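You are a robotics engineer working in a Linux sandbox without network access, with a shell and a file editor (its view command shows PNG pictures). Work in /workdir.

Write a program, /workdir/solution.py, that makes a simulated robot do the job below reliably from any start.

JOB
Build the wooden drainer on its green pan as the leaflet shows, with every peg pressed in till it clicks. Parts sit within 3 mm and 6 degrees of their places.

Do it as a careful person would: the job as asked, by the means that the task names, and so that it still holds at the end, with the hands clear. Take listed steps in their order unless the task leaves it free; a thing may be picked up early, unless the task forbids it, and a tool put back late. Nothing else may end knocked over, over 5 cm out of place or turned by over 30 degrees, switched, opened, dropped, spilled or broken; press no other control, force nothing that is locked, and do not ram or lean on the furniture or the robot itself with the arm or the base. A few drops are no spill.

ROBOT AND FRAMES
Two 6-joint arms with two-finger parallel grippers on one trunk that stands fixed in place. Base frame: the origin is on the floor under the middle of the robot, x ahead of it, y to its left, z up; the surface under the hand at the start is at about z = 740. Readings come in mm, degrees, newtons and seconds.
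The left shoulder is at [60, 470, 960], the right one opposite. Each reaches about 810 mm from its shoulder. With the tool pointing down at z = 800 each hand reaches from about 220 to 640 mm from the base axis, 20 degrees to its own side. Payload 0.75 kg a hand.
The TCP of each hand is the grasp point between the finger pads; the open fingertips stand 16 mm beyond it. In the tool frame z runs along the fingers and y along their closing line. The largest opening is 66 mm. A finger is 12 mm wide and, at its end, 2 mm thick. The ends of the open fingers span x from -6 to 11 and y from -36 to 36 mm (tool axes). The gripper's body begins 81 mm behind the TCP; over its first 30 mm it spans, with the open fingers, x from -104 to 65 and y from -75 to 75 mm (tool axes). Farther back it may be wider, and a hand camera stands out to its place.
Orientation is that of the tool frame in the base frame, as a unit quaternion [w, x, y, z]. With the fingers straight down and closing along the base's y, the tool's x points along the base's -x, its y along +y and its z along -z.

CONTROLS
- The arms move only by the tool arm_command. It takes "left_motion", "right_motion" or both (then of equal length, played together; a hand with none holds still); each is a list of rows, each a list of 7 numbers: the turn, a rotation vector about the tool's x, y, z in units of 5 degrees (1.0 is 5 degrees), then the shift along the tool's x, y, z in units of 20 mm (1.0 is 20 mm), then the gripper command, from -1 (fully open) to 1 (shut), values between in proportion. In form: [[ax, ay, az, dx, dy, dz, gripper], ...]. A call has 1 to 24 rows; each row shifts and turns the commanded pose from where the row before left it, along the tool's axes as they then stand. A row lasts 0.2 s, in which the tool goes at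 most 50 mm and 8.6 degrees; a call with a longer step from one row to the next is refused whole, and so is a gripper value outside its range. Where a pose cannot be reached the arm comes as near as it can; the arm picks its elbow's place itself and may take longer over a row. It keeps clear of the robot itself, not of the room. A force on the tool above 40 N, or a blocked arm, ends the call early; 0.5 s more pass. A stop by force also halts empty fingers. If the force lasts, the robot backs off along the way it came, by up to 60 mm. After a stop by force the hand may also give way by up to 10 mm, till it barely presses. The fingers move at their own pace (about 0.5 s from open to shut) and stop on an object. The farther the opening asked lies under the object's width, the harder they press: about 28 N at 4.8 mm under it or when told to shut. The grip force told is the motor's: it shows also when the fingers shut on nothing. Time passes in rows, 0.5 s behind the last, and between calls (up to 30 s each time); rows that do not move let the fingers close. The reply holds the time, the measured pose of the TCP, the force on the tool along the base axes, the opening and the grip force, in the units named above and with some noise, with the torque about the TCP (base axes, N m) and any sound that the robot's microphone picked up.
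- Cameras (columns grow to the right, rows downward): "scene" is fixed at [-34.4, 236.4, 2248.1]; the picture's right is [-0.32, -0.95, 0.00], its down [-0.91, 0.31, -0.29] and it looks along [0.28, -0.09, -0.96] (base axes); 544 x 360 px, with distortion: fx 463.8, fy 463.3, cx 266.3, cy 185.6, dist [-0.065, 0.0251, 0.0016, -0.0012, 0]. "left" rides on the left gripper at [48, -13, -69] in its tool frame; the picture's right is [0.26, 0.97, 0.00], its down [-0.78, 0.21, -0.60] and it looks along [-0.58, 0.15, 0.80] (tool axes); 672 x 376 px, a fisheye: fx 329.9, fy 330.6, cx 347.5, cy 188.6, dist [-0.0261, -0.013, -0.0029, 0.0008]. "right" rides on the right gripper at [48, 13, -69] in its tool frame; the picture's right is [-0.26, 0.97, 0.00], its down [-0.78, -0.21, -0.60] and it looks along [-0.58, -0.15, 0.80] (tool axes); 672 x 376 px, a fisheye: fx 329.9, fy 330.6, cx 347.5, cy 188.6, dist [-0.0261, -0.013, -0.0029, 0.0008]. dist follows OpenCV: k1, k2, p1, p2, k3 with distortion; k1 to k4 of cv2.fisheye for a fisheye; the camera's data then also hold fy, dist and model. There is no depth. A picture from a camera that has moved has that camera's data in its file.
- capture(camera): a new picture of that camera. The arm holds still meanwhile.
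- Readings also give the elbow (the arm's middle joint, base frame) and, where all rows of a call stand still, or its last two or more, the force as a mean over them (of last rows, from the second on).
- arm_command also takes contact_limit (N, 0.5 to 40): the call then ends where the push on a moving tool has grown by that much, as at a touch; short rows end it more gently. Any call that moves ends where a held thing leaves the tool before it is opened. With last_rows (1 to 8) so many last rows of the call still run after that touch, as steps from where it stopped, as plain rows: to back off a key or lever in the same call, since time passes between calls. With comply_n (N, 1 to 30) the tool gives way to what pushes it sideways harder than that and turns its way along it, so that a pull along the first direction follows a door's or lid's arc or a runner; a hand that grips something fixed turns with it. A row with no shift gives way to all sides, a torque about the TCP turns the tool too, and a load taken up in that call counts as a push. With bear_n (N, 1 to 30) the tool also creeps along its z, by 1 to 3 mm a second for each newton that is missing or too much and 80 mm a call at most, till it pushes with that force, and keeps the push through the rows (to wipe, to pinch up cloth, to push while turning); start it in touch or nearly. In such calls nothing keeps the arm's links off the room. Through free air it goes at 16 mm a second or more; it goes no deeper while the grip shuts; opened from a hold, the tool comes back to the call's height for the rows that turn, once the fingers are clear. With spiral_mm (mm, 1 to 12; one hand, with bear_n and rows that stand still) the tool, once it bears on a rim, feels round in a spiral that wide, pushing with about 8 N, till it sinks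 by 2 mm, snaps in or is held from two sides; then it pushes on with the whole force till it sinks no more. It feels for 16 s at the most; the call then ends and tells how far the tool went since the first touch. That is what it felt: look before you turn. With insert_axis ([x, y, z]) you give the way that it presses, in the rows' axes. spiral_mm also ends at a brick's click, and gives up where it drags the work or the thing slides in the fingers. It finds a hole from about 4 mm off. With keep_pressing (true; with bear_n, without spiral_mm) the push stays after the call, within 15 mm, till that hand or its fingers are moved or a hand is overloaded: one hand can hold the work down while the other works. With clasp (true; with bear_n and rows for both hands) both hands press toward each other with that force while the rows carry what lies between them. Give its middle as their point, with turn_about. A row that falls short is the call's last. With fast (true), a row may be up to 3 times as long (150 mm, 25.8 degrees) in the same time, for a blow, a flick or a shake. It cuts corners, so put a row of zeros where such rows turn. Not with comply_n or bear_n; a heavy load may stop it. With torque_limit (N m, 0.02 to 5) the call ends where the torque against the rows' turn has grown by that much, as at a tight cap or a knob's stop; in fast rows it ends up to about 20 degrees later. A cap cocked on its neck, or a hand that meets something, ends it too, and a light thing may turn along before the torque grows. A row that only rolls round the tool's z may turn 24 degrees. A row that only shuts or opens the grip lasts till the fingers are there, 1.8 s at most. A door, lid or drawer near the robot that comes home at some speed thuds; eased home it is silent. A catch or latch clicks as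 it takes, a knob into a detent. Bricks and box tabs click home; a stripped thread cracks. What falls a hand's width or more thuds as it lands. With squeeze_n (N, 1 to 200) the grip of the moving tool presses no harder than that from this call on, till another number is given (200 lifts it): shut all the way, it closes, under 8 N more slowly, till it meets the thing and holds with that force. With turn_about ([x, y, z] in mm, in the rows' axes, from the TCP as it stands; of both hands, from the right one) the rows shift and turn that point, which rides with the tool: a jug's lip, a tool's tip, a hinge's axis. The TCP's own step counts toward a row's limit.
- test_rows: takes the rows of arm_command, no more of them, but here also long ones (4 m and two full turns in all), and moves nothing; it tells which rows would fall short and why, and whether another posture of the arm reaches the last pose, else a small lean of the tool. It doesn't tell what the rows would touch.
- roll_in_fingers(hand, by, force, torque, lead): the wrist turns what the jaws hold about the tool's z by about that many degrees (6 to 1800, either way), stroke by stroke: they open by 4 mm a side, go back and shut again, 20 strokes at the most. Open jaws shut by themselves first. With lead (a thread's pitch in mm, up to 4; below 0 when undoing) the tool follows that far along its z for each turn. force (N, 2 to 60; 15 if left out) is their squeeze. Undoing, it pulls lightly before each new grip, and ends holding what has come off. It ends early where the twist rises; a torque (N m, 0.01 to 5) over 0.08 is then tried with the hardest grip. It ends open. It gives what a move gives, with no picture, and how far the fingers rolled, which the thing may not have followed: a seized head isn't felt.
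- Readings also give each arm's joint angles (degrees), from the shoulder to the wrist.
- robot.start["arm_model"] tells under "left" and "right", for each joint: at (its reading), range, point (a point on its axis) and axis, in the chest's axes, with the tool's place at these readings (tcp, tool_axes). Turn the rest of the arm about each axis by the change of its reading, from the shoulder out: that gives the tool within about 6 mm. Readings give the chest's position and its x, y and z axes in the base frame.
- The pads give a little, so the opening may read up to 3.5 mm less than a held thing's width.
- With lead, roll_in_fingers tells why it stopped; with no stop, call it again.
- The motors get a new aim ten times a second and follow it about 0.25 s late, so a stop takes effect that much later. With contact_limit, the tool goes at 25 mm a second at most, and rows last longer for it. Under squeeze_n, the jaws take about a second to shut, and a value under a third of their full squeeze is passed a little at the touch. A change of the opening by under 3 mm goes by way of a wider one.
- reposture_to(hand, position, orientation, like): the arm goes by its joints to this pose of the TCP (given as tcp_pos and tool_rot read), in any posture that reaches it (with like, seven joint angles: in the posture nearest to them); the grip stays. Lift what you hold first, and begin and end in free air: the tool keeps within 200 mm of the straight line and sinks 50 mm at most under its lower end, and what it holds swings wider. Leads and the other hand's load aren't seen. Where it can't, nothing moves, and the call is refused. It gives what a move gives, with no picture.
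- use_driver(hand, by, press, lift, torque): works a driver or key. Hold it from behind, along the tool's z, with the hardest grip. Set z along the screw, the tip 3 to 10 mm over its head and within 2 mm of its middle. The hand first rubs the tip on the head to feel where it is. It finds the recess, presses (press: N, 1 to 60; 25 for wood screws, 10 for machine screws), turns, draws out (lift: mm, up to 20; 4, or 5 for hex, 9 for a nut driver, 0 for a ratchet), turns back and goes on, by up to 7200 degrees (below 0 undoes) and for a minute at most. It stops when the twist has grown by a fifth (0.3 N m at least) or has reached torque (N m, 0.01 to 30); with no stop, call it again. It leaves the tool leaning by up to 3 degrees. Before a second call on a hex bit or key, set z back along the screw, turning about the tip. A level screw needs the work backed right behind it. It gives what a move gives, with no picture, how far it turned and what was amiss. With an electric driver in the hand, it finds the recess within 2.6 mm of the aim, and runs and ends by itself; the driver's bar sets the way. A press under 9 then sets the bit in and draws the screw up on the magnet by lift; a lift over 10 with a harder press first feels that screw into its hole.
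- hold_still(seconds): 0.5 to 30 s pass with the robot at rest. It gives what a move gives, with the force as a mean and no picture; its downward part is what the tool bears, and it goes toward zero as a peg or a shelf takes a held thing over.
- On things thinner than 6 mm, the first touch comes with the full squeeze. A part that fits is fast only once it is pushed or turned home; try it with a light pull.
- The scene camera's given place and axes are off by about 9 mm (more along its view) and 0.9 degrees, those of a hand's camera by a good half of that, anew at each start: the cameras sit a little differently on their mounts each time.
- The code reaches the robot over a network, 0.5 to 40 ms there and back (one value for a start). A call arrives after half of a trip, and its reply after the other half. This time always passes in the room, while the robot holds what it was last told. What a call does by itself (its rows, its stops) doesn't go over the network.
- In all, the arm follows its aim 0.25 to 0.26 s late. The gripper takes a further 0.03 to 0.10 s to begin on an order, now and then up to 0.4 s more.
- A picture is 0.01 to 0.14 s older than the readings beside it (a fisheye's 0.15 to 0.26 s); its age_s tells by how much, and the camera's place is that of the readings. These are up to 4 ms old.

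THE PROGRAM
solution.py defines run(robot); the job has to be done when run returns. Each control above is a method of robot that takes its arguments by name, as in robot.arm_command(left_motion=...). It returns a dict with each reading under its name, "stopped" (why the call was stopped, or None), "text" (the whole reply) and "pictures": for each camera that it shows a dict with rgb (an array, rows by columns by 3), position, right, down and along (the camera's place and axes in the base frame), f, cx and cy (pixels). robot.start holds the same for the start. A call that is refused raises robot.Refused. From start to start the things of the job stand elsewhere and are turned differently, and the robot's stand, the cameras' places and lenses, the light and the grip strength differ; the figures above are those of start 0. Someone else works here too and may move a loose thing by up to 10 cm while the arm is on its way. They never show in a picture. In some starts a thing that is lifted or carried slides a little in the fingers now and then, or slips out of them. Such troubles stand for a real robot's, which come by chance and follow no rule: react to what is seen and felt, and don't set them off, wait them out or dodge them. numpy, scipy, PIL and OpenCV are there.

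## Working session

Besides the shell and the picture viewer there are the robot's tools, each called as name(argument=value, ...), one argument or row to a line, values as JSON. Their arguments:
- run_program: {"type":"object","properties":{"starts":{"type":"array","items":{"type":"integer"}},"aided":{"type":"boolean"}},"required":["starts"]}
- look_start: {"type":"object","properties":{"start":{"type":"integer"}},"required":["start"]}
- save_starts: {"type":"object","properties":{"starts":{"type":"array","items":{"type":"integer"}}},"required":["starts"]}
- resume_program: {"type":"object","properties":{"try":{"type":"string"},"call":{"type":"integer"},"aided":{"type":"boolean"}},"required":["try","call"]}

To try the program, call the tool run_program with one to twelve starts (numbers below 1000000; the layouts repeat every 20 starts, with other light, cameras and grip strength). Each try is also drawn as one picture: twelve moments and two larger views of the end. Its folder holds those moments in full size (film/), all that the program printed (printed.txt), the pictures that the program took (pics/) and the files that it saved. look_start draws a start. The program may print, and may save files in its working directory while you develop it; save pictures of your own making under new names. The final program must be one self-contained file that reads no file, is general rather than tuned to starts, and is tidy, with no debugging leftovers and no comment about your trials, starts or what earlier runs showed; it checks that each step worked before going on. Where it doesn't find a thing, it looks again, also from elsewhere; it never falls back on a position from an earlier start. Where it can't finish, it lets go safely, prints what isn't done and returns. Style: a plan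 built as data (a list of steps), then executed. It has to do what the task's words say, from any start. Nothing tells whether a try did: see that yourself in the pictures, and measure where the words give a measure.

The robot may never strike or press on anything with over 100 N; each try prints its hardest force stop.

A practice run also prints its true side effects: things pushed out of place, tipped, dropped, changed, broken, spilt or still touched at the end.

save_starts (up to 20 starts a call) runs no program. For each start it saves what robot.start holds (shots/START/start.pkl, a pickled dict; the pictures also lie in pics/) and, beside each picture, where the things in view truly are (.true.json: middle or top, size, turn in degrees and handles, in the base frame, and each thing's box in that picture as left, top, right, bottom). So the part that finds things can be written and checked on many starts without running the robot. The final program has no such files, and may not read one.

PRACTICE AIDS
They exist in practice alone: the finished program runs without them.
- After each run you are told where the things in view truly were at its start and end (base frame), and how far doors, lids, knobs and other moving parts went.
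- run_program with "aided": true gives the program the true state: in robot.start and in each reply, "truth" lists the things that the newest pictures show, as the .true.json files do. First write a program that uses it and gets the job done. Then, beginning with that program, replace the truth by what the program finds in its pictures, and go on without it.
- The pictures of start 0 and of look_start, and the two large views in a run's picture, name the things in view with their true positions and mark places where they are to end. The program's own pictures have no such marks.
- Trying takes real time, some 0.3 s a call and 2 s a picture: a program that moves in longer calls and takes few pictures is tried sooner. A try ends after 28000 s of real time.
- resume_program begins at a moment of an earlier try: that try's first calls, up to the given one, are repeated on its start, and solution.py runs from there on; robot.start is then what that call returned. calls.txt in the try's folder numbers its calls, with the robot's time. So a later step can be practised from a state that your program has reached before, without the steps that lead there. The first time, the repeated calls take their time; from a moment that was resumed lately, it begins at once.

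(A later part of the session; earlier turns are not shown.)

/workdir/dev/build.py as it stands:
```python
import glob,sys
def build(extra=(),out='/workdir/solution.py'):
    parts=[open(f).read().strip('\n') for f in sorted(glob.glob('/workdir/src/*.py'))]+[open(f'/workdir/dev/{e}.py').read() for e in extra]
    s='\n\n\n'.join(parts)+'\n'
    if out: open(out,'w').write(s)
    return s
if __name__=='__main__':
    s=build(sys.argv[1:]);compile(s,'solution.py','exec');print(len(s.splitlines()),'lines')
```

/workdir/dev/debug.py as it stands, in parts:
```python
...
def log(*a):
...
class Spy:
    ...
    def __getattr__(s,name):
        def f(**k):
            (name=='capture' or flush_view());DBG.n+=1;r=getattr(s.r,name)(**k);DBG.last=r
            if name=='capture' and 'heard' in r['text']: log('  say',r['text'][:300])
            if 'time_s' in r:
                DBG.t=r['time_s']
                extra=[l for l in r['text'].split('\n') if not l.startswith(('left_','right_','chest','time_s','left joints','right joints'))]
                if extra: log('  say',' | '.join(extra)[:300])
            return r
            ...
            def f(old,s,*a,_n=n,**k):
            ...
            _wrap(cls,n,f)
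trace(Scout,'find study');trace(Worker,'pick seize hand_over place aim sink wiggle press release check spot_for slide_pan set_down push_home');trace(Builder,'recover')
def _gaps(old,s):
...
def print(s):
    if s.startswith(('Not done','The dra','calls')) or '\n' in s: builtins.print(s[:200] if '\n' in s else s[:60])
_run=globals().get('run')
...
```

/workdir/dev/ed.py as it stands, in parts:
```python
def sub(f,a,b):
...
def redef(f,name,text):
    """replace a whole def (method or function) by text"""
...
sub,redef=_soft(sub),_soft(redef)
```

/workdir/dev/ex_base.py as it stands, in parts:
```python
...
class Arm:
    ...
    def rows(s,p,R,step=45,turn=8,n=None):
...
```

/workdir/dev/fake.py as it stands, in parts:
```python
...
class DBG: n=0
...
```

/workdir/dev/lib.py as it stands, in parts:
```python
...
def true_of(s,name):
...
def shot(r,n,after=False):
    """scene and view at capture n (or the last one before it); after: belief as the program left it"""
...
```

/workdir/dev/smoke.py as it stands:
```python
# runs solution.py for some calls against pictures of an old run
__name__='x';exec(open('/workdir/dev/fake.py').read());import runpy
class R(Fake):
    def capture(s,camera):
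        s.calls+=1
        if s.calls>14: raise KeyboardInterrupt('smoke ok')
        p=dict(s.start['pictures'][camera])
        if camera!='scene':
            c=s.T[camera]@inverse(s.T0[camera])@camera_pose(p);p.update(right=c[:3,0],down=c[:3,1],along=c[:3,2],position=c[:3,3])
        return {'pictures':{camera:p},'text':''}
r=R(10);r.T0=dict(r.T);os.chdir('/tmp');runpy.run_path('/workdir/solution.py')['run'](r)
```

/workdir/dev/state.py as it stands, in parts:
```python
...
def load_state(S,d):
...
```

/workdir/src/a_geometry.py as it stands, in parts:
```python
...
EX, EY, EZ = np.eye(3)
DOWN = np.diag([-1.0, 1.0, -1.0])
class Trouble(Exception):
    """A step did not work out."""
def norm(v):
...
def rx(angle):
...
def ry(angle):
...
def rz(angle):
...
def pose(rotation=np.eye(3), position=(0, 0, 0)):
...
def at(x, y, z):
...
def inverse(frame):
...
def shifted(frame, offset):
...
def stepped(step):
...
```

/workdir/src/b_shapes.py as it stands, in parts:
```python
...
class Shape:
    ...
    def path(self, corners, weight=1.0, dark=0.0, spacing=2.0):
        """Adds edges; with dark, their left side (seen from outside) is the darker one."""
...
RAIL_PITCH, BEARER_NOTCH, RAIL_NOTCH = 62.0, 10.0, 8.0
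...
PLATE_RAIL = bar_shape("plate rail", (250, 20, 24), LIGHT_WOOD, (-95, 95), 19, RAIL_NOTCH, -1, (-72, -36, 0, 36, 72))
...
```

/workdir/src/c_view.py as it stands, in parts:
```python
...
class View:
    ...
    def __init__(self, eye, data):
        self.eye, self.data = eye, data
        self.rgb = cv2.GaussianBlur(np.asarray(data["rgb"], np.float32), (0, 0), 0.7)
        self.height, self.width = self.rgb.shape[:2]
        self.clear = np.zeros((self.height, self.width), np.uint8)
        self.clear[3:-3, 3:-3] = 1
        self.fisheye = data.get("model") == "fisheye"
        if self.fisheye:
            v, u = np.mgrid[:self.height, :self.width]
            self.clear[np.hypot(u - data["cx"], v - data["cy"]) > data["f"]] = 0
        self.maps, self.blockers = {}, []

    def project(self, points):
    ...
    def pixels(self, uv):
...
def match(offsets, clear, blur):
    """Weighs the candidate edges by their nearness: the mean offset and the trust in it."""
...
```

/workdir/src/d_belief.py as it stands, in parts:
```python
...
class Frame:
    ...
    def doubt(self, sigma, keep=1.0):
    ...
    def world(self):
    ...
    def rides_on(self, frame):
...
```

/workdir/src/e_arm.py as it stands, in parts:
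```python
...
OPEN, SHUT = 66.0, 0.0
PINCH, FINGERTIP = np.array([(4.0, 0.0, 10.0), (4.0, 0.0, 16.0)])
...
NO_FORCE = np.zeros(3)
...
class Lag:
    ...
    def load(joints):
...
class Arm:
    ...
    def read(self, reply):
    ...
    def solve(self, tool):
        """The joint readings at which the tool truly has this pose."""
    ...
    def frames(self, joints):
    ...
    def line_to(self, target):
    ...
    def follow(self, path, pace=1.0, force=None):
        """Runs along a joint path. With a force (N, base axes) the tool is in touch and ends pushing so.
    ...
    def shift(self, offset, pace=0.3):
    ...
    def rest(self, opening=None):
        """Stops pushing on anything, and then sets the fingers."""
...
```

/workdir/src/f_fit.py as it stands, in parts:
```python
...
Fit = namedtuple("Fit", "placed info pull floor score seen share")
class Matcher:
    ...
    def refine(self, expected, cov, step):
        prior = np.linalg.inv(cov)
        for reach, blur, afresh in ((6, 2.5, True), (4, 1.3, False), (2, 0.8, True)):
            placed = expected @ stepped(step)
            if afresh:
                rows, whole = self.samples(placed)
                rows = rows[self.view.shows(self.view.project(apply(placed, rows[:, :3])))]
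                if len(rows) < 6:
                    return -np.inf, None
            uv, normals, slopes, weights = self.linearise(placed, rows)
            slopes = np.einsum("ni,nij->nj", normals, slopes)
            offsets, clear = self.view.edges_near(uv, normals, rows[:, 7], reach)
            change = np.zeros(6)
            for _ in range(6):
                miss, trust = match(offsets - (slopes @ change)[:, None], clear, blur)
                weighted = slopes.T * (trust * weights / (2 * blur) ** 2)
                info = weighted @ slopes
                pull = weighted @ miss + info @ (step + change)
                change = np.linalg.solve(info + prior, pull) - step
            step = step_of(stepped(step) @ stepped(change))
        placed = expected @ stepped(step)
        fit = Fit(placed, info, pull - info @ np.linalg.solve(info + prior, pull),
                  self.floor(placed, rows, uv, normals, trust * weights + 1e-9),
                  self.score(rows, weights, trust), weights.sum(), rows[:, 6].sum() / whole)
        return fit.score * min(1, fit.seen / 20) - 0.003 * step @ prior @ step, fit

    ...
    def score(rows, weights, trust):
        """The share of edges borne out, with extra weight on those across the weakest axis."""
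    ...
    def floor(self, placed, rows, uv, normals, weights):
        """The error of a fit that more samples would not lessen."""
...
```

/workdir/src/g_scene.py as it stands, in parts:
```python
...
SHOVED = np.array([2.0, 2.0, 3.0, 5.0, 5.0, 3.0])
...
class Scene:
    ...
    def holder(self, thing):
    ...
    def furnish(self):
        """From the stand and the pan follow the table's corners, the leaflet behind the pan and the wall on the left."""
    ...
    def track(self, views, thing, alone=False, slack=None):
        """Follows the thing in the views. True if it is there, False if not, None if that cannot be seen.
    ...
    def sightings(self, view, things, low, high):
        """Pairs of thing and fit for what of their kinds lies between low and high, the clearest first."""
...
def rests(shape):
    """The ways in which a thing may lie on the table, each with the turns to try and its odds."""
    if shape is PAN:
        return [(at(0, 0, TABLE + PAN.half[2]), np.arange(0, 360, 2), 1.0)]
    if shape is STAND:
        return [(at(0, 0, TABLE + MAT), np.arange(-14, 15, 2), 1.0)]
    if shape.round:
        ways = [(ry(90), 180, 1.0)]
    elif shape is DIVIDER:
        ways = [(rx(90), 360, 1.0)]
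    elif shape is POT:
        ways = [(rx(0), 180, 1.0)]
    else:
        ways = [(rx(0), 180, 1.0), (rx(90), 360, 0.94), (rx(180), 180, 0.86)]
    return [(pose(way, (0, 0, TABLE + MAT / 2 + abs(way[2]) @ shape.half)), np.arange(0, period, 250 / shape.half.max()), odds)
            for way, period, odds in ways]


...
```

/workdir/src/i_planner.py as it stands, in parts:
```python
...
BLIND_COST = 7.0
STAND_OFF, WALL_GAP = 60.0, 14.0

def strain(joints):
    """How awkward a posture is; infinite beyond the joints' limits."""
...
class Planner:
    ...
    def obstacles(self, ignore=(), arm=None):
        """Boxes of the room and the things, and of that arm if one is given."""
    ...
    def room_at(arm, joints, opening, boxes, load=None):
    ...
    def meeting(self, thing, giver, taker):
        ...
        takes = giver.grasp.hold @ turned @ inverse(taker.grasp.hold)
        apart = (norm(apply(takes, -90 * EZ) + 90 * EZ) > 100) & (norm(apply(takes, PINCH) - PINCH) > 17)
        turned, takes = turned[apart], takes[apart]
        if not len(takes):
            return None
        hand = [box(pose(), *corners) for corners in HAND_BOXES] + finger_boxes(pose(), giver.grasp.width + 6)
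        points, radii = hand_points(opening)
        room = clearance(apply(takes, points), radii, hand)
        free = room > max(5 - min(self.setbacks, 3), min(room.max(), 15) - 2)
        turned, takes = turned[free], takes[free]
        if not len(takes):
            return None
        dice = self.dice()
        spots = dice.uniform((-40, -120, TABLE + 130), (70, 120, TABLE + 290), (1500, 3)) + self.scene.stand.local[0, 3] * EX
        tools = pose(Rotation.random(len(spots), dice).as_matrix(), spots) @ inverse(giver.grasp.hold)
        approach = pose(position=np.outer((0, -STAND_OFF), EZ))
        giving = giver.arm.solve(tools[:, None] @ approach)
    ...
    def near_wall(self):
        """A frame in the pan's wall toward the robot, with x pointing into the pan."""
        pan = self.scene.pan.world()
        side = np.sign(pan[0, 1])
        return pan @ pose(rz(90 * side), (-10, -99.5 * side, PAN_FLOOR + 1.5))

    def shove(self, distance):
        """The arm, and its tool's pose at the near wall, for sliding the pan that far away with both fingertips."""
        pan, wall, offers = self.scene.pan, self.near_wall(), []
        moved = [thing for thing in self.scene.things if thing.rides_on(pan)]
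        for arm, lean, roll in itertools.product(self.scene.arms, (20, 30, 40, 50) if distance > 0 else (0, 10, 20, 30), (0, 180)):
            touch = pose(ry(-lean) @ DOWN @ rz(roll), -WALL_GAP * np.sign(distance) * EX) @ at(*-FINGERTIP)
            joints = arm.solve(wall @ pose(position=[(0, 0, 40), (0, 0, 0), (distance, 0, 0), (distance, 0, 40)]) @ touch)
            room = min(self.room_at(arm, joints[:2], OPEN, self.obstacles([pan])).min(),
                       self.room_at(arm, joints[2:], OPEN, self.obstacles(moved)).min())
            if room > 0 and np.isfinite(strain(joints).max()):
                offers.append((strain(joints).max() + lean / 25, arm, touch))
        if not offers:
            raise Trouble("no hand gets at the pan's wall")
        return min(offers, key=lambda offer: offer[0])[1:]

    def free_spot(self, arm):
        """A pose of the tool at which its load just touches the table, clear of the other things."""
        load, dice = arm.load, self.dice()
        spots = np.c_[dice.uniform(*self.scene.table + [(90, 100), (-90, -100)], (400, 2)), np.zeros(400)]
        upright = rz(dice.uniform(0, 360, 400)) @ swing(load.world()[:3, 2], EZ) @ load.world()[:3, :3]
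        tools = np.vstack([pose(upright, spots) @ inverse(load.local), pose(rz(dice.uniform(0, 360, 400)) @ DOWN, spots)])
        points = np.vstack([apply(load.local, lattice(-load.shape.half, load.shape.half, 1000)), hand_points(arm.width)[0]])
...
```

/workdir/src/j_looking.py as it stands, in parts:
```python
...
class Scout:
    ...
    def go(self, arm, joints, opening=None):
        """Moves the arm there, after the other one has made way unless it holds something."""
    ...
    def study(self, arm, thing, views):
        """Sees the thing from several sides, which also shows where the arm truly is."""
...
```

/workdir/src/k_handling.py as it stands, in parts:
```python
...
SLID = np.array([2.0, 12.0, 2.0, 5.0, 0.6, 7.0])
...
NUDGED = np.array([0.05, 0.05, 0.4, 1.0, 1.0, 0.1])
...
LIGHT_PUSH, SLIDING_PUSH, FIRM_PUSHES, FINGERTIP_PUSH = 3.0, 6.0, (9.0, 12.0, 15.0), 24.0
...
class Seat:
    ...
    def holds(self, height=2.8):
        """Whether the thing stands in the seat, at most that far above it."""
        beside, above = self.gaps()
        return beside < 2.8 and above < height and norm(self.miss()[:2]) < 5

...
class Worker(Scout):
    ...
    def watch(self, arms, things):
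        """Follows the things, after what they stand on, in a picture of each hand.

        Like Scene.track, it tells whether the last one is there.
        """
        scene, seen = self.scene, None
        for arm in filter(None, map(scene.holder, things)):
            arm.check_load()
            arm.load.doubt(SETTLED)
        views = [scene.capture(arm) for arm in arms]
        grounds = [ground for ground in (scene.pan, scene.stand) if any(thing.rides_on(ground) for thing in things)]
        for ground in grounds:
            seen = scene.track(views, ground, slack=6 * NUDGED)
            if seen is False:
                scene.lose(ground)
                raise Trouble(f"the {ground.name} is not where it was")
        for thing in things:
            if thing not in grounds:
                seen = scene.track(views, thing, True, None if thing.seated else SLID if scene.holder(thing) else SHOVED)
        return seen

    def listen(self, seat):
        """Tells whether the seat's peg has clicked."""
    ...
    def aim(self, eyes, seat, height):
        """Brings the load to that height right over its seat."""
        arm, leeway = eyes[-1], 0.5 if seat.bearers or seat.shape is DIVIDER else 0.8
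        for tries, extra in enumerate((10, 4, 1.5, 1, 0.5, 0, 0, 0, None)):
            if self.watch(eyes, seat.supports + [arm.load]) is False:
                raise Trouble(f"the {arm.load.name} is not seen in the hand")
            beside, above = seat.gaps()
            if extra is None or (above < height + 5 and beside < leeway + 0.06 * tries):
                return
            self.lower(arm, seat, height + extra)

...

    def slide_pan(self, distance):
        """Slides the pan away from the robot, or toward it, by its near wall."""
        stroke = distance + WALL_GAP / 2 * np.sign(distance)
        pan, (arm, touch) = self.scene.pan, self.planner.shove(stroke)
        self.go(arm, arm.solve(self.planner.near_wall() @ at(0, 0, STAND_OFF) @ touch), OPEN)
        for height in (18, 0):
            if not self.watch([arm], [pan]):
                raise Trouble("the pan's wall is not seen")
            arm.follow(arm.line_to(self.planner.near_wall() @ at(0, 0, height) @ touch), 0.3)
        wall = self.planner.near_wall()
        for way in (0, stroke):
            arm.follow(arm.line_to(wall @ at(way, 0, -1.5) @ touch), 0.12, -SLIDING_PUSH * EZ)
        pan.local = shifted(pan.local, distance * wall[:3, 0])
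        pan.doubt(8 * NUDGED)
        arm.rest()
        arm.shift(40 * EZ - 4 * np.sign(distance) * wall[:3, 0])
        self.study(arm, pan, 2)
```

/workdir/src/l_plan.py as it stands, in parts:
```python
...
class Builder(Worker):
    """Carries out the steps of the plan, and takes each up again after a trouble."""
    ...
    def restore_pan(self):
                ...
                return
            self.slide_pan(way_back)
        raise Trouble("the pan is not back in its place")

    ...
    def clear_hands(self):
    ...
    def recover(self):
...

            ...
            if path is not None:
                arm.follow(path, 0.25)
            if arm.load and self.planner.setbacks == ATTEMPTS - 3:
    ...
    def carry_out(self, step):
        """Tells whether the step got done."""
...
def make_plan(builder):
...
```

```bash
cd /workdir; export OMP_NUM_THREADS=1 OPENBLAS_NUM_THREADS=1; cat > /tmp/e2.py <<'E'
exec(open('/workdir/dev/ed.py').read())
sub('c','''        self.maps, self.blockers = {}, []
''','''        whiteness = cv2.erode(self.rgb.min(2), None)
        self.glare = whiteness > max(205, np.percentile(whiteness, 99) - 10)
        self.maps, self.blockers = {}, []
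''')
sub('f','''        placed = expected @ stepped(step)
        fit = Fit(''','''        placed, readable = expected @ stepped(step), np.where(self.view.glare[self.view.pixels(uv)], 0.3 + 0.7 * trust, 1)
        fit = Fit(''')
sub('f','self.score(rows, weights, trust), weights.sum(), rows[:, 6].sum() / whole)','self.score(rows, weights * readable, trust), weights.sum(), rows[:, 6] @ np.sqrt(readable) / whole)')
sub('i','max(5 - min(self.setbacks, 3), min','max(3.5 - min(self.setbacks, 2), min')
sub('k','return beside < 2.8 and above < height and','return beside < (2.8 if self.shape.round else 4.8) and above < height and')
sub('k','''            if self.watch(eyes, seat.supports + [arm.load]) is False:''','''            if self.watch(eyes, seat.supports + [arm.load]) is False:''')
sub('k','''                seen = scene.track(views, thing, True, None if thing.seated else SLID if scene.holder(thing) else SHOVED)
''','''                seen = scene.track(views, thing, True, None if thing.seated else SLID if scene.holder(thing) else SHOVED)
                if seen is False and thing is not things[-1] and len(views) > 1:
                    raise Trouble(f"the {thing.name} is not seen in its place")
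''')
redef('i','shove','''
    def shove(self, distance):
        """The arm, and its tool's pose from the near wall, for sliding the pan that far away with both fingertips.

        They push at the nearest rail, and pull at the inside of the wall.
        """
        pan, wall, offers = self.scene.pan, self.near_wall(), []
        moved = [thing for thing in self.scene.things if thing.rides_on(pan)]
        rail_side = PAN_WALL - RAIL_PITCH - PLATE_RAIL.half[1]
        tips, leans = ((rail_side - WALL_GAP, 0, 16), (25, 32, 40, 50)) if distance > 0 else ((WALL_GAP, 0, 0), (0, 10, 20, 30))
        for arm, lean, roll in itertools.product(self.scene.arms, leans, (0, 180)):
            touch = pose(ry(-lean) @ DOWN @ rz(roll), tips) @ at(*-FINGERTIP)
            joints = arm.solve(wall @ pose(position=[(0, 0, 40), (0, 0, 0), (distance, 0, 0), (distance, 0, 40)]) @ touch)
            room = min(self.room_at(arm, joints[:2], OPEN, self.obstacles([pan])).min(),
                       self.room_at(arm, joints[2:], OPEN, self.obstacles(moved)).min())
            if room > 0 and np.isfinite(strain(joints).max()):
                offers.append((strain(joints).max() + lean / 25, arm, touch))
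        if not offers:
            raise Trouble("no hand gets at the pan to slide it")
        return min(offers, key=lambda offer: offer[0])[1:]
''')
sub('i','(-10, -99.5 * side,','(-10, -PAN_WALL * side,')
sub('i','STAND_OFF, WALL_GAP = 60.0, 14.0','STAND_OFF, WALL_GAP, PAN_WALL = 60.0, 14.0, 99.5')
redef('k','slide_pan','''
    def slide_pan(self, distance):
        """Pushes the pan that far away from the robot, or draws it nearer with the fingertips on its floor."""
        way, drawing = np.sign(distance), distance < 0
        idle = way * WALL_GAP / (1 + drawing)
        pan, (arm, touch) = self.scene.pan, self.planner.shove(distance + idle)
        self.go(arm, arm.solve(self.planner.near_wall() @ at(0, 0, STAND_OFF) @ touch), OPEN)
        for height in (18, 0):
            if not self.watch([arm], [pan]):
                raise Trouble("the pan's wall is not seen")
            arm.follow(arm.line_to(self.planner.near_wall() @ at(0, 0, height) @ touch), 0.3)
        wall = self.planner.near_wall()
        for stroke in (0, distance + idle):
            arm.follow(arm.line_to(wall @ at(stroke, 0, -1.5 * drawing) @ touch), 0.12, -SLIDING_PUSH * drawing * EZ)
        stroke = (inverse(wall) @ arm.tool.world() - touch)[0, 3]
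        pan.local = shifted(pan.local, way * max(0, way * (stroke - idle)) * wall[:3, 0])
        pan.doubt(6 * NUDGED)
        arm.rest()
        arm.shift(40 * EZ - 6 * way * wall[:3, 0])
        self.study(arm, pan, 2)
''')
D='/workdir/dev/debug.py'
sub(D,"'left joints','right joints'))]","'left joints','right joints','stops so far'))]")
E
python /tmp/e2.py; cat > /tmp/t.py <<'E'
exec(open('/workdir/dev/lib.py').read())
for n in (30,32,42,44,62,65):
    S,v=shot('018_start61',n)[:2]
    print(n,[(round(f.score,2),round(f.share,2),(v.eye.world()@f.placed)[:2,3].round()) for t,f in S.sightings(v,[S.pot],(430,-540),(690,-280))],v.glare.mean().round(2))
E
python /tmp/t.py; grep -h -A16 "slide_pan -" runs/018_start{64,77,74,67}/log.txt | grep -E "slide_pan|F \[|trk" | awk '/slide/{printf "\n%s: ",$3;k=0} /F \[/{k++; if(k==2){sub(/.*err/,"");printf "%s ",$0}} /trk/&&k==2{sub(/.*pan/,"");printf "%s",$0;k=3}'
```

```text
30 [(np.float64(0.53), np.float64(0.99), array([ 569., -408.]))] 0.25
32 [(np.float64(0.54), np.float64(0.93), array([ 568., -418.]))] 0.19
42 [(np.float64(0.54), np.float64(0.99), array([ 571., -408.]))] 0.25
44 [(np.float64(0.55), np.float64(0.93), array([ 567., -417.]))] 0.19
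62 [(np.float64(0.6), np.float64(0.99), array([ 577., -412.]))] 0.12
65 [(np.float64(0.55), np.float64(0.93), array([ 571., -415.]))] 0.07
```

```bash
cd /workdir; export OMP_NUM_THREADS=1 OPENBLAS_NUM_THREADS=1; cat > /tmp/t.py <<'E'
exec(open('/workdir/dev/lib.py').read())
import re,collections
R=collections.defaultdict(list)
for d in sorted(glob.glob('/workdir/runs/01[78]_*')):
    s=int(d.split('start')[1])%20
    for l in open(d+'/log.txt'):
        if 'STEP bearer 1' in l: break
        m=re.match(r'\[(\d+)\] +saw (.*) sc([\d.]+) sh([\d.]+) \[(.*)\]',l)
        if m and float(m[4])>.7 and m[2]!='peg stand':
            if pickle.load(open(f'{d}/ov/{m[1]}.pkl','rb'))[1] is None: continue
            p=np.array(m[5].split(),float);dist=min(norm(p[:2]-c[:2]) for c,_,_ in true_of(s,m[2]))
            R[m[2],dist<30].append(int(100*float(m[3])))
for k in sorted(R): print(k,sorted(R[k])[:12] if k[1] else sorted(R[k])[::-1][:12])
E
python /tmp/t.py;  for s in 64 77 74 67 61; do grep -h -A16 -m1 "slide_pan " runs/018_start$s/log.txt | grep -E "slide_pan|F \[|trk" | awk '/slide/{k=0} /F \[/{k++; if(k==2){sub(/.*err/,"");printf "%s ",$0}} /trk/&&k==2{sub(/.*pan/,"");print $0;k=3}'; done
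```

```text
('bearer', np.False_) [59, 56, 55, 52, 50, 48, 47, 47, 46, 45]
('bearer', np.True_) [72, 74, 74, 75, 75, 75, 75, 76, 76, 76, 76, 76]
('glass rail', np.True_) [72, 73, 77, 78, 79, 79, 80, 81, 81, 82, 82, 82]
('pan', np.True_) [65, 69, 70, 72, 72, 75, 76, 78]
('plate rail', np.False_) [64, 56, 53, 53, 48]
('plate rail', np.True_) [68, 72, 79, 79, 80, 82, 82, 82, 83, 83, 83, 84]
('pot', np.False_) [70, 68, 67, 67, 65, 56, 55, 54, 54, 54, 53, 53]
('pot', np.True_) [46, 46, 47, 47, 48, 48, 48, 49, 50, 51, 51, 52]
 [14.1 -5.2  6.9] 1.2deg q [ 62.  49.  75. -41.  46.  86.] F [-0. -0. -6.] [19.2, 18.2, -0.8]  True sc73 [-0.  -0.2 -0.6  2.2 11.6  0. ]
 [13.8  4.7  5.4] 1.6deg q [-54.  43.  84.  15.  50. -62.] F [-0. -0. -6.] [18.7, -12.1, 0.5]  True sc74 [-0.3 -0.1  1.2 -0.8 15.2 -0.2]
 [18.6  9.4  2.7] 1.5deg q [-58.  52.  65.  15.  58. -75.] F [-0. -0. -6.] [21.0, -15.8, 1.8]  True sc75 [ 0.1 -0.   1.3 -4.6 17.4  0.2]
 [15.6  4.4  6.3] 1.6deg q [-63.  47.  76.  27.  52. -79.] F [-0. -0. -6.] [18.6, -16.3, 1.1]  True sc73 [ 0.  -0.1  1.1 -2.5 11.9  0.2]
 [15.7  6.5  3. ] 1.6deg F [-0. -0. -6.] [18.7, -12.4, -0.6]  True sc73 [-0.1  0.1  1.1 -1.1 14.8  0.3]
```

```bash
cd /workdir; export OMP_NUM_THREADS=1 OPENBLAS_NUM_THREADS=1; cat > /tmp/e3.py <<'E'
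exec(open('/workdir/dev/ed.py').read())
sub('g','ways = [(rx(0), 180, 1.0)]\n    else','ways = [(rx(0), 180, 1.15)]\n    else')
sub('k','''        for stroke in (0, distance + idle):
            arm.follow(arm.line_to(wall @ at(stroke, 0, -1.5 * drawing) @ touch), 0.12, -SLIDING_PUSH * drawing * EZ)
''','''        for stroke in (0, distance + idle):
            force = SLIDING_PUSH * (np.sign(stroke) * wall[:3, 0] - drawing * EZ)
            arm.follow(arm.line_to(wall @ at(stroke, 0, -1.5 * drawing) @ touch), 0.12, force)
''')
E
python /tmp/e3.py; sed -n '/^def seats_of/,/^def wrap/p' dev/lib.py; cat > dev/x_resume.py <<'E'
# resume_program helper: /workdir/dev/resume.txt = "RUN CALL first step title" (CALL must be a capture with an ov file)
def experiment(robot):
    r,n,title=open('/workdir/dev/resume.txt').read().strip().split(' ',2);DBG.n=int(n)
    now=robot.start;robot.start=pickle.load(open(f"/workdir/shots/{int(r.split('start')[1])%20}/start.pkl",'rb'))
    B=Builder(robot);S=B.scene;S.body.readings.update(now)
    d=pickle.load(open(f'/workdir/runs/{r}/ov/{n}.pkl','rb'))[-1];load_state(S,d);S.furnish()
    plan=make_plan(B);k=[i for i,s in enumerate(plan) if title in s.title][0]
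    for s in plan[:k]:
        if s.title.startswith('fit'):
            seat=s.arguments[0];seat.thing=min((t for t in S.things if t.shape is seat.shape),key=lambda t:norm((t.world()-seat.pose())[:3,3]));seat.thing.seated=True;seat.clicked=seat.shape.round
    import glob;k0=min(int(os.path.basename(f)[:-4]) for f in glob.glob(f'/workdir/runs/{r}/ov/*.pkl') if int(os.path.basename(f)[:-4])>26)
    B.pan_place=B.planner.near_wall()[:3,3]+pickle.load(open(f'/workdir/runs/{r}/ov/{k0}.pkl','rb'))[-1]['frames'][S.belief.frames.index(S.pan)]['local'][:3,3]-S.pan.local[:3,3]
    for s in plan[k:]:
        if not B.carry_out(s): builtins.print('Not done',s.title);break
    B.clear_hands()
E
echo "018_start64 976 have the pan in its" > dev/resume.txt; ls runs/018_start64/ov/976.pkl; sed -n 976,977p runs/018_start64/calls.txt | cut -c1-80; python dev/build.py debug x_resume; python dev/lint.py; timeout 500 python dev/fake.py 4 2 | cut -c1-40,140-
```

```text
def seats_of(S):
    seats=leaflet_seats(S.pan);used=[]
    for s in seats:
        if not all(s.supports): continue
        t=min([t for t in S.things if t.shape is s.shape],key=lambda t:norm((t.world()-s.pose())[:3,3]))
        if norm((t.world()-s.pose())[:3,3])<15: s.thing=t
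    return {s.name.replace(' of the','').replace(' rail',''):s for s in seats}
def wrap(a,p=360.): return (a+p/2)%p-p/2
runs/018_start64/ov/976.pkl
976 1317.7 s capture
977 1323.1 s arm_command
2332 lines
unused []
attrs? {'arm'}
4 cpu31 t905 c696 room0 l16 slide-80 lr8
2 cpu37 t1311 c992 room1 slide-60 l8 l0 
```

resume_program(
  try="018_start64",
  call=976,
)

```text
start 64: the program ran to its end; ended at 1353 s after 28 calls; force stops 1, the hardest at 40 N; side effects: none; picture: runs/019_start64/film.png
truly, at the start (base frame, mm): green drainer pan middle [574.0, -30.0, 747.0], turned -90.0 degrees; notched bearer middle [598.0, 243.0, 761.0], turned -94.0 degrees; notched bearer middle [424.0, -42.0, 753.0], turned 6.0 degrees; plate rail middle [593.0, 405.0, 760.0], turned -173.0 degrees; plate rail middle [602.0, 292.0, 760.0], turned -4.0 degrees; glass rail middle [606.0, 342.0, 760.0], turned -4.0 degrees; cream cutlery pot middle [692.0, -472.0, 790.0], turned -113.0 degrees; green pot divider middle [675.0, -298.0, 798.0], turned -90.0 degrees; short drainer peg middle [470.0, -268.0, 786.0], turned -90.0 degrees; short drainer peg middle [470.0, -314.0, 786.0], turned -90.0 degrees; short drainer peg middle [470.0, -360.0, 786.0], turned -90.0 degrees; short drainer peg middle [470.0, -406.0, 786.0], turned -90.0 degrees; short drainer peg middle [470.0, -452.0, 786.0], turned -90.0 degrees; short drainer peg middle [518.0, -268.0, 786.0], turned -90.0 degrees; short drainer peg middle [518.0, -314.0, 786.0], turned -90.0 degrees; short drainer peg middle [518.0, -360.0, 786.0], turned -90.0 degrees
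truly, at the end (base frame, mm): green drainer pan middle [506.0, -33.0, 747.0], turned -91.0 degrees; notched bearer middle [505.0, -93.0, 758.0], turned 89.0 degrees; notched bearer middle [507.0, 97.0, 758.0], turned 89.0 degrees; plate rail middle [444.0, 3.0, 765.0], turned 89.0 degrees; plate rail middle [506.0, 2.0, 765.0], turned -91.0 degrees; glass rail middle [568.0, 1.0, 765.0], turned -91.0 degrees; cream cutlery pot middle [504.0, -165.0, 787.0], turned -91.0 degrees; green pot divider middle [504.0, -164.0, 799.0], turned -91.0 degrees; short drainer peg middle [506.0, 74.0, 801.0], turned -134.0 degrees; short drainer peg middle [506.0, 38.0, 801.0], turned -104.0 degrees; short drainer peg middle [505.0, 2.0, 801.0], turned -90.0 degrees; short drainer peg middle [505.0, -34.0, 801.0], turned -58.0 degrees; short drainer peg middle [504.0, -70.0, 801.0], turned -46.0 degrees; short drainer peg middle [444.0, 74.0, 801.0], turned -76.0 degrees; short drainer peg middle [444.0, 39.0, 801.0], turned -45.0 degrees; short drainer peg middle [444.0, 3.0, 801.0], turned -45.0 degrees
Not done have the pan in its place
                            ~~~^^^^^^^^^^^^^^^^^^^^^^^
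  File "solution.py", line 773, in follow
    raise Trouble(f"the {self.side} arm was {stop}")
<run_path>.Trouble: the left arm was out of reach

calls 1004 sim 1353s real 37s cpu 9s
```

```bash
cd /workdir; grep -v "find" runs/019_start64/log.txt | cut -c1-230 | head -22
```

```text
[976] STEP have the pan in its place
[976] slide_pan 70.5 t=0
[977]   say left hand out of reach, approached as far as the arm can: row 10 (row 10: joint 2 at its end (1 is at the shoulder); short by 48.0 mm and 8.0 degrees)
[978]   say left hand out of reach, approached as far as the arm can: row 13 (row 13: the arm would meet the other arm; short by 8.0 mm and 1.0 degrees)
[978]    mov l [ 256. -235.  922.] err [-201.7 -212.4    9.5] 47.8deg q [-67.  61.  33. -40.  45.  85.] F [0. 0. 0.] [6.7, -16.0, -5.6]
[978] TROUBLE the left arm was out of reach
[978] recover t=1324
[979]   say left hand out of reach, approached as far as the arm can: row 1 (row 1: the arm would meet the other arm; short by 12.0 mm and 1.0 degrees)
[980]   say left hand out of reach, approached as far as the arm can: row 1 (row 1: the arm would meet the other arm; short by 16.0 mm and 2.0 degrees)
[981]   say left hand out of reach, approached as far as the arm can: row 1 (row 1: the arm would meet the other arm; short by 10.0 mm and 2.0 degrees)
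[981]    mov l [ 256. -234.  923.] err [0.1 0.3 0.8] 0.1deg F [0. 0. 0.] [6.4, -14.5, -6.1]
[981] TROUBLE the left arm was out of reach
[981] recover t=1326
[982]   say left hand out of reach, approached as far as the arm can: row 1 (row 1: the arm would meet the other arm; short by 13.0 mm and 2.0 degrees)
[983]   say left hand out of reach, approached as far as the arm can: row 1 (row 1: the arm would meet the other arm; short by 16.0 mm and 2.0 degrees)
[984]    mov l [ 256. -235.  925.] err [-0.2 -0.3  1.3] 0.3deg F [0. 0. 0.] [16.2, -35.4, -2.7]
[984] TROUBLE the left arm was out of reach
[984] recover t=1329
[985]   say left hand out of reach, approached as far as the arm can: row 1 (row 1: the arm would meet the other arm; short by 13.0 mm and 1.0 degrees)
[986]   say left hand out of reach, approached as far as the arm can: row 1 (row 1: the arm would meet the other arm; short by 16.0 mm and 2.0 degrees)
[987]    mov l [ 256. -234.  926.] err [0.  0.1 0.3] 0.0deg F [0. 0. 0.] [13.9, -30.6, -3.6]
[987] TROUBLE the left arm was out of reach
```

```bash
cd /workdir; export OMP_NUM_THREADS=1 OPENBLAS_NUM_THREADS=1; python - <<'E'
exec(open('/workdir/dev/ed.py').read())
sub('/workdir/dev/x_resume.py',"'rb'))[-1];load_state","'rb'));d=dict(d[-1],arms=d[0]['arms']);load_state")
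sub('l','arm.follow(path, 0.25)','arm.follow(path, 0.25, NO_FORCE)')
E
rm -rf runs/019_*; python dev/build.py debug x_resume; python dev/lint.py
```

```text
2332 lines
unused []
attrs? {'arm'}
```

resume_program(
  try="018_start64",
  call=976,
)

```text
start 64: the program ran to its end; ended at 1395 s after 26 calls; force stops 0; side effects: none; picture: runs/020_start64/film.png
truly, at the start (base frame, mm): green drainer pan middle [574.0, -30.0, 747.0], turned -90.0 degrees; notched bearer middle [598.0, 243.0, 761.0], turned -94.0 degrees; notched bearer middle [424.0, -42.0, 753.0], turned 6.0 degrees; plate rail middle [593.0, 405.0, 760.0], turned -173.0 degrees; plate rail middle [602.0, 292.0, 760.0], turned -4.0 degrees; glass rail middle [606.0, 342.0, 760.0], turned -4.0 degrees; cream cutlery pot middle [692.0, -472.0, 790.0], turned -113.0 degrees; green pot divider middle [675.0, -298.0, 798.0], turned -90.0 degrees; short drainer peg middle [470.0, -268.0, 786.0], turned -90.0 degrees; short drainer peg middle [470.0, -314.0, 786.0], turned -90.0 degrees; short drainer peg middle [470.0, -360.0, 786.0], turned -90.0 degrees; short drainer peg middle [470.0, -406.0, 786.0], turned -90.0 degrees; short drainer peg middle [470.0, -452.0, 786.0], turned -90.0 degrees; short drainer peg middle [518.0, -268.0, 786.0], turned -90.0 degrees; short drainer peg middle [518.0, -314.0, 786.0], turned -90.0 degrees; short drainer peg middle [518.0, -360.0, 786.0], turned -90.0 degrees
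truly, at the end (base frame, mm): green drainer pan middle [593.0, -37.0, 747.0], turned -92.0 degrees; notched bearer middle [591.0, -97.0, 758.0], turned 88.0 degrees; notched bearer middle [598.0, 92.0, 758.0], turned 88.0 degrees; plate rail middle [533.0, 0.0, 765.0], turned 88.0 degrees; plate rail middle [594.0, -3.0, 765.0], turned -92.0 degrees; glass rail middle [656.0, -5.0, 765.0], turned -92.0 degrees; cream cutlery pot middle [587.0, -169.0, 787.0], turned -93.0 degrees; green pot divider middle [586.0, -168.0, 799.0], turned -93.0 degrees; short drainer peg middle [597.0, 70.0, 801.0], turned -135.0 degrees; short drainer peg middle [595.0, 33.0, 801.0], turned -106.0 degrees; short drainer peg middle [594.0, -3.0, 801.0], turned -92.0 degrees; short drainer peg middle [592.0, -39.0, 801.0], turned -59.0 degrees; short drainer peg middle [591.0, -74.0, 801.0], turned -48.0 degrees; short drainer peg middle [536.0, 71.0, 801.0], turned -78.0 degrees; short drainer peg middle [534.0, 36.0, 801.0], turned -47.0 degrees; short drainer peg middle [533.0, 0.0, 801.0], turned -47.0 degrees
calls 1002 sim 1395s real 49s cpu 4s
```

```bash
cd /workdir; grep -v "find" $(ls -d runs/*_start64 | tail -1)/log.txt | grep -vE "trk.*(peg|rail|bearer|pot|divider)" | cut -c1-130 | head -24
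```

```text
[976] STEP have the pan in its place
[976] slide_pan 70.5 t=0
[977]    mov l [ 205.  469. 1040.] err [-1.3 -0.8 -0.8] 0.6deg q [  0. -41. 128.  -0.  92.   1.]
[979]    mov r [408. -18. 835.] err [ 0.1  0.7 -0.5] 0.2deg q [  60.   44.   70.  -29.   56. -108.]
[980]    trk R pan True sc71 [-0.  -0.   0.1  0.2 -0.2  0. ]
[981]    mov r [408. -20. 795.] err [ 0.8 -1.   1.2] 0.4deg
[982]    trk R pan True sc70 [-0.   0.   0.   0.  -0.1  0. ]
[983]    mov r [407. -19. 776.] err [ 0.4 -0.2 -0.5] 0.3deg
[984]    mov r [407. -17. 777.] err [-0.1  1.7  1.3] 0.2deg F [ 0. -0. -0.] [7.4, 13.1, -8.4]
[985]    mov r [506. -33. 775.] err [ 14.3 -13.6  -0.7] 1.7deg q [  51.   60.   51.  -26.   56. -118.] F [ 6.   -0.04 -0.02] [-21.
[987]    mov r [500. -30. 819.] err [0.4 2.3 2.8] 0.3deg
[987] study right pan 2.0 t=1345
[991]    mov r [ 555.  -56. 1000.] err [-0.  -0.5  1.9] 0.4deg q [ 41.  40.  48.  -2.  58. 159.]
[992]    trk R pan True sc69 [ 0.2  0.2 -1.7  4.5  3.  -0.1]
[993]    mov r [ 506. -122.  938.] err [-1.8 -0.7 -2.5] 0.7deg q [28. 31. 77. 36. 55. 20.]
[994]    trk R pan True sc71 [ 0.   0.   0.2 -0.1  0.8 -0. ]
[994] STEP check the drainer
[995]    mov r [ 547. -102. 1000.] err [ 0.2 -1.2 -3.2] 0.2deg q [28. 38. 53. 32. 68. 74.]
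[996]    trk R pan True sc69 [ 0.   0.  -0.1  0.1 -0.1 -0.1]
[996] miss -> [ 0.25 -0.    0.18 -0.41 -0.7   0.67]
[996] miss -> [-0.23  0.03  0.04 -0.44 -1.56 -0.26]
[996] miss -> [ 0.96 -0.06  0.04  0.06  0.27  0.01]
[996] miss -> [ 1.   -0.03  0.13  0.65  0.32 -0.09]
[996] miss -> [ 0.66 -0.21 -0.18  0.    0.41 -0.27]
```

```bash
cd /workdir; export OMP_NUM_THREADS=1 OPENBLAS_NUM_THREADS=1; python - <<'E'
exec(open('/workdir/dev/ed.py').read())
sub('k','force = SLIDING_PUSH * (np.sign(stroke) * wall[:3, 0] - drawing * EZ)','force = drawing * SLIDING_PUSH * (0.6 * np.sign(stroke) * wall[:3, 0] - EZ)')
sub('l','self.slide_pan(way_back)','self.slide_pan(way_back - 5)')
E
cat > dev/tr.sh <<'E'
# troubles per start: sh dev/tr.sh RUN
for d in /workdir/runs/$1_*; do echo "== ${d##*start}"; grep -E "STEP|TROUBLE|thud|\] press " $d/log.txt | awk '/STEP/{st=$3" "$4" "$5;next} {n=$1;$1="";sub(/TROUBLE/,""); k=st":"substr($0,1,56); if(k!=last) printf "%s%s %s", (last?"\n":""), n, k; else printf "+"; last=k} END{if(last)print ""}'; done
E
python dev/build.py debug; python dev/lint.py; python dev/smoke.py 2>&1 | tail -3; cp -r src bak/src4
```

```text
2314 lines
unused []
attrs? {'arm'}
KeyboardInterrupt: smoke ok

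calls 17 sim 36s real 5s cpu 5s
```

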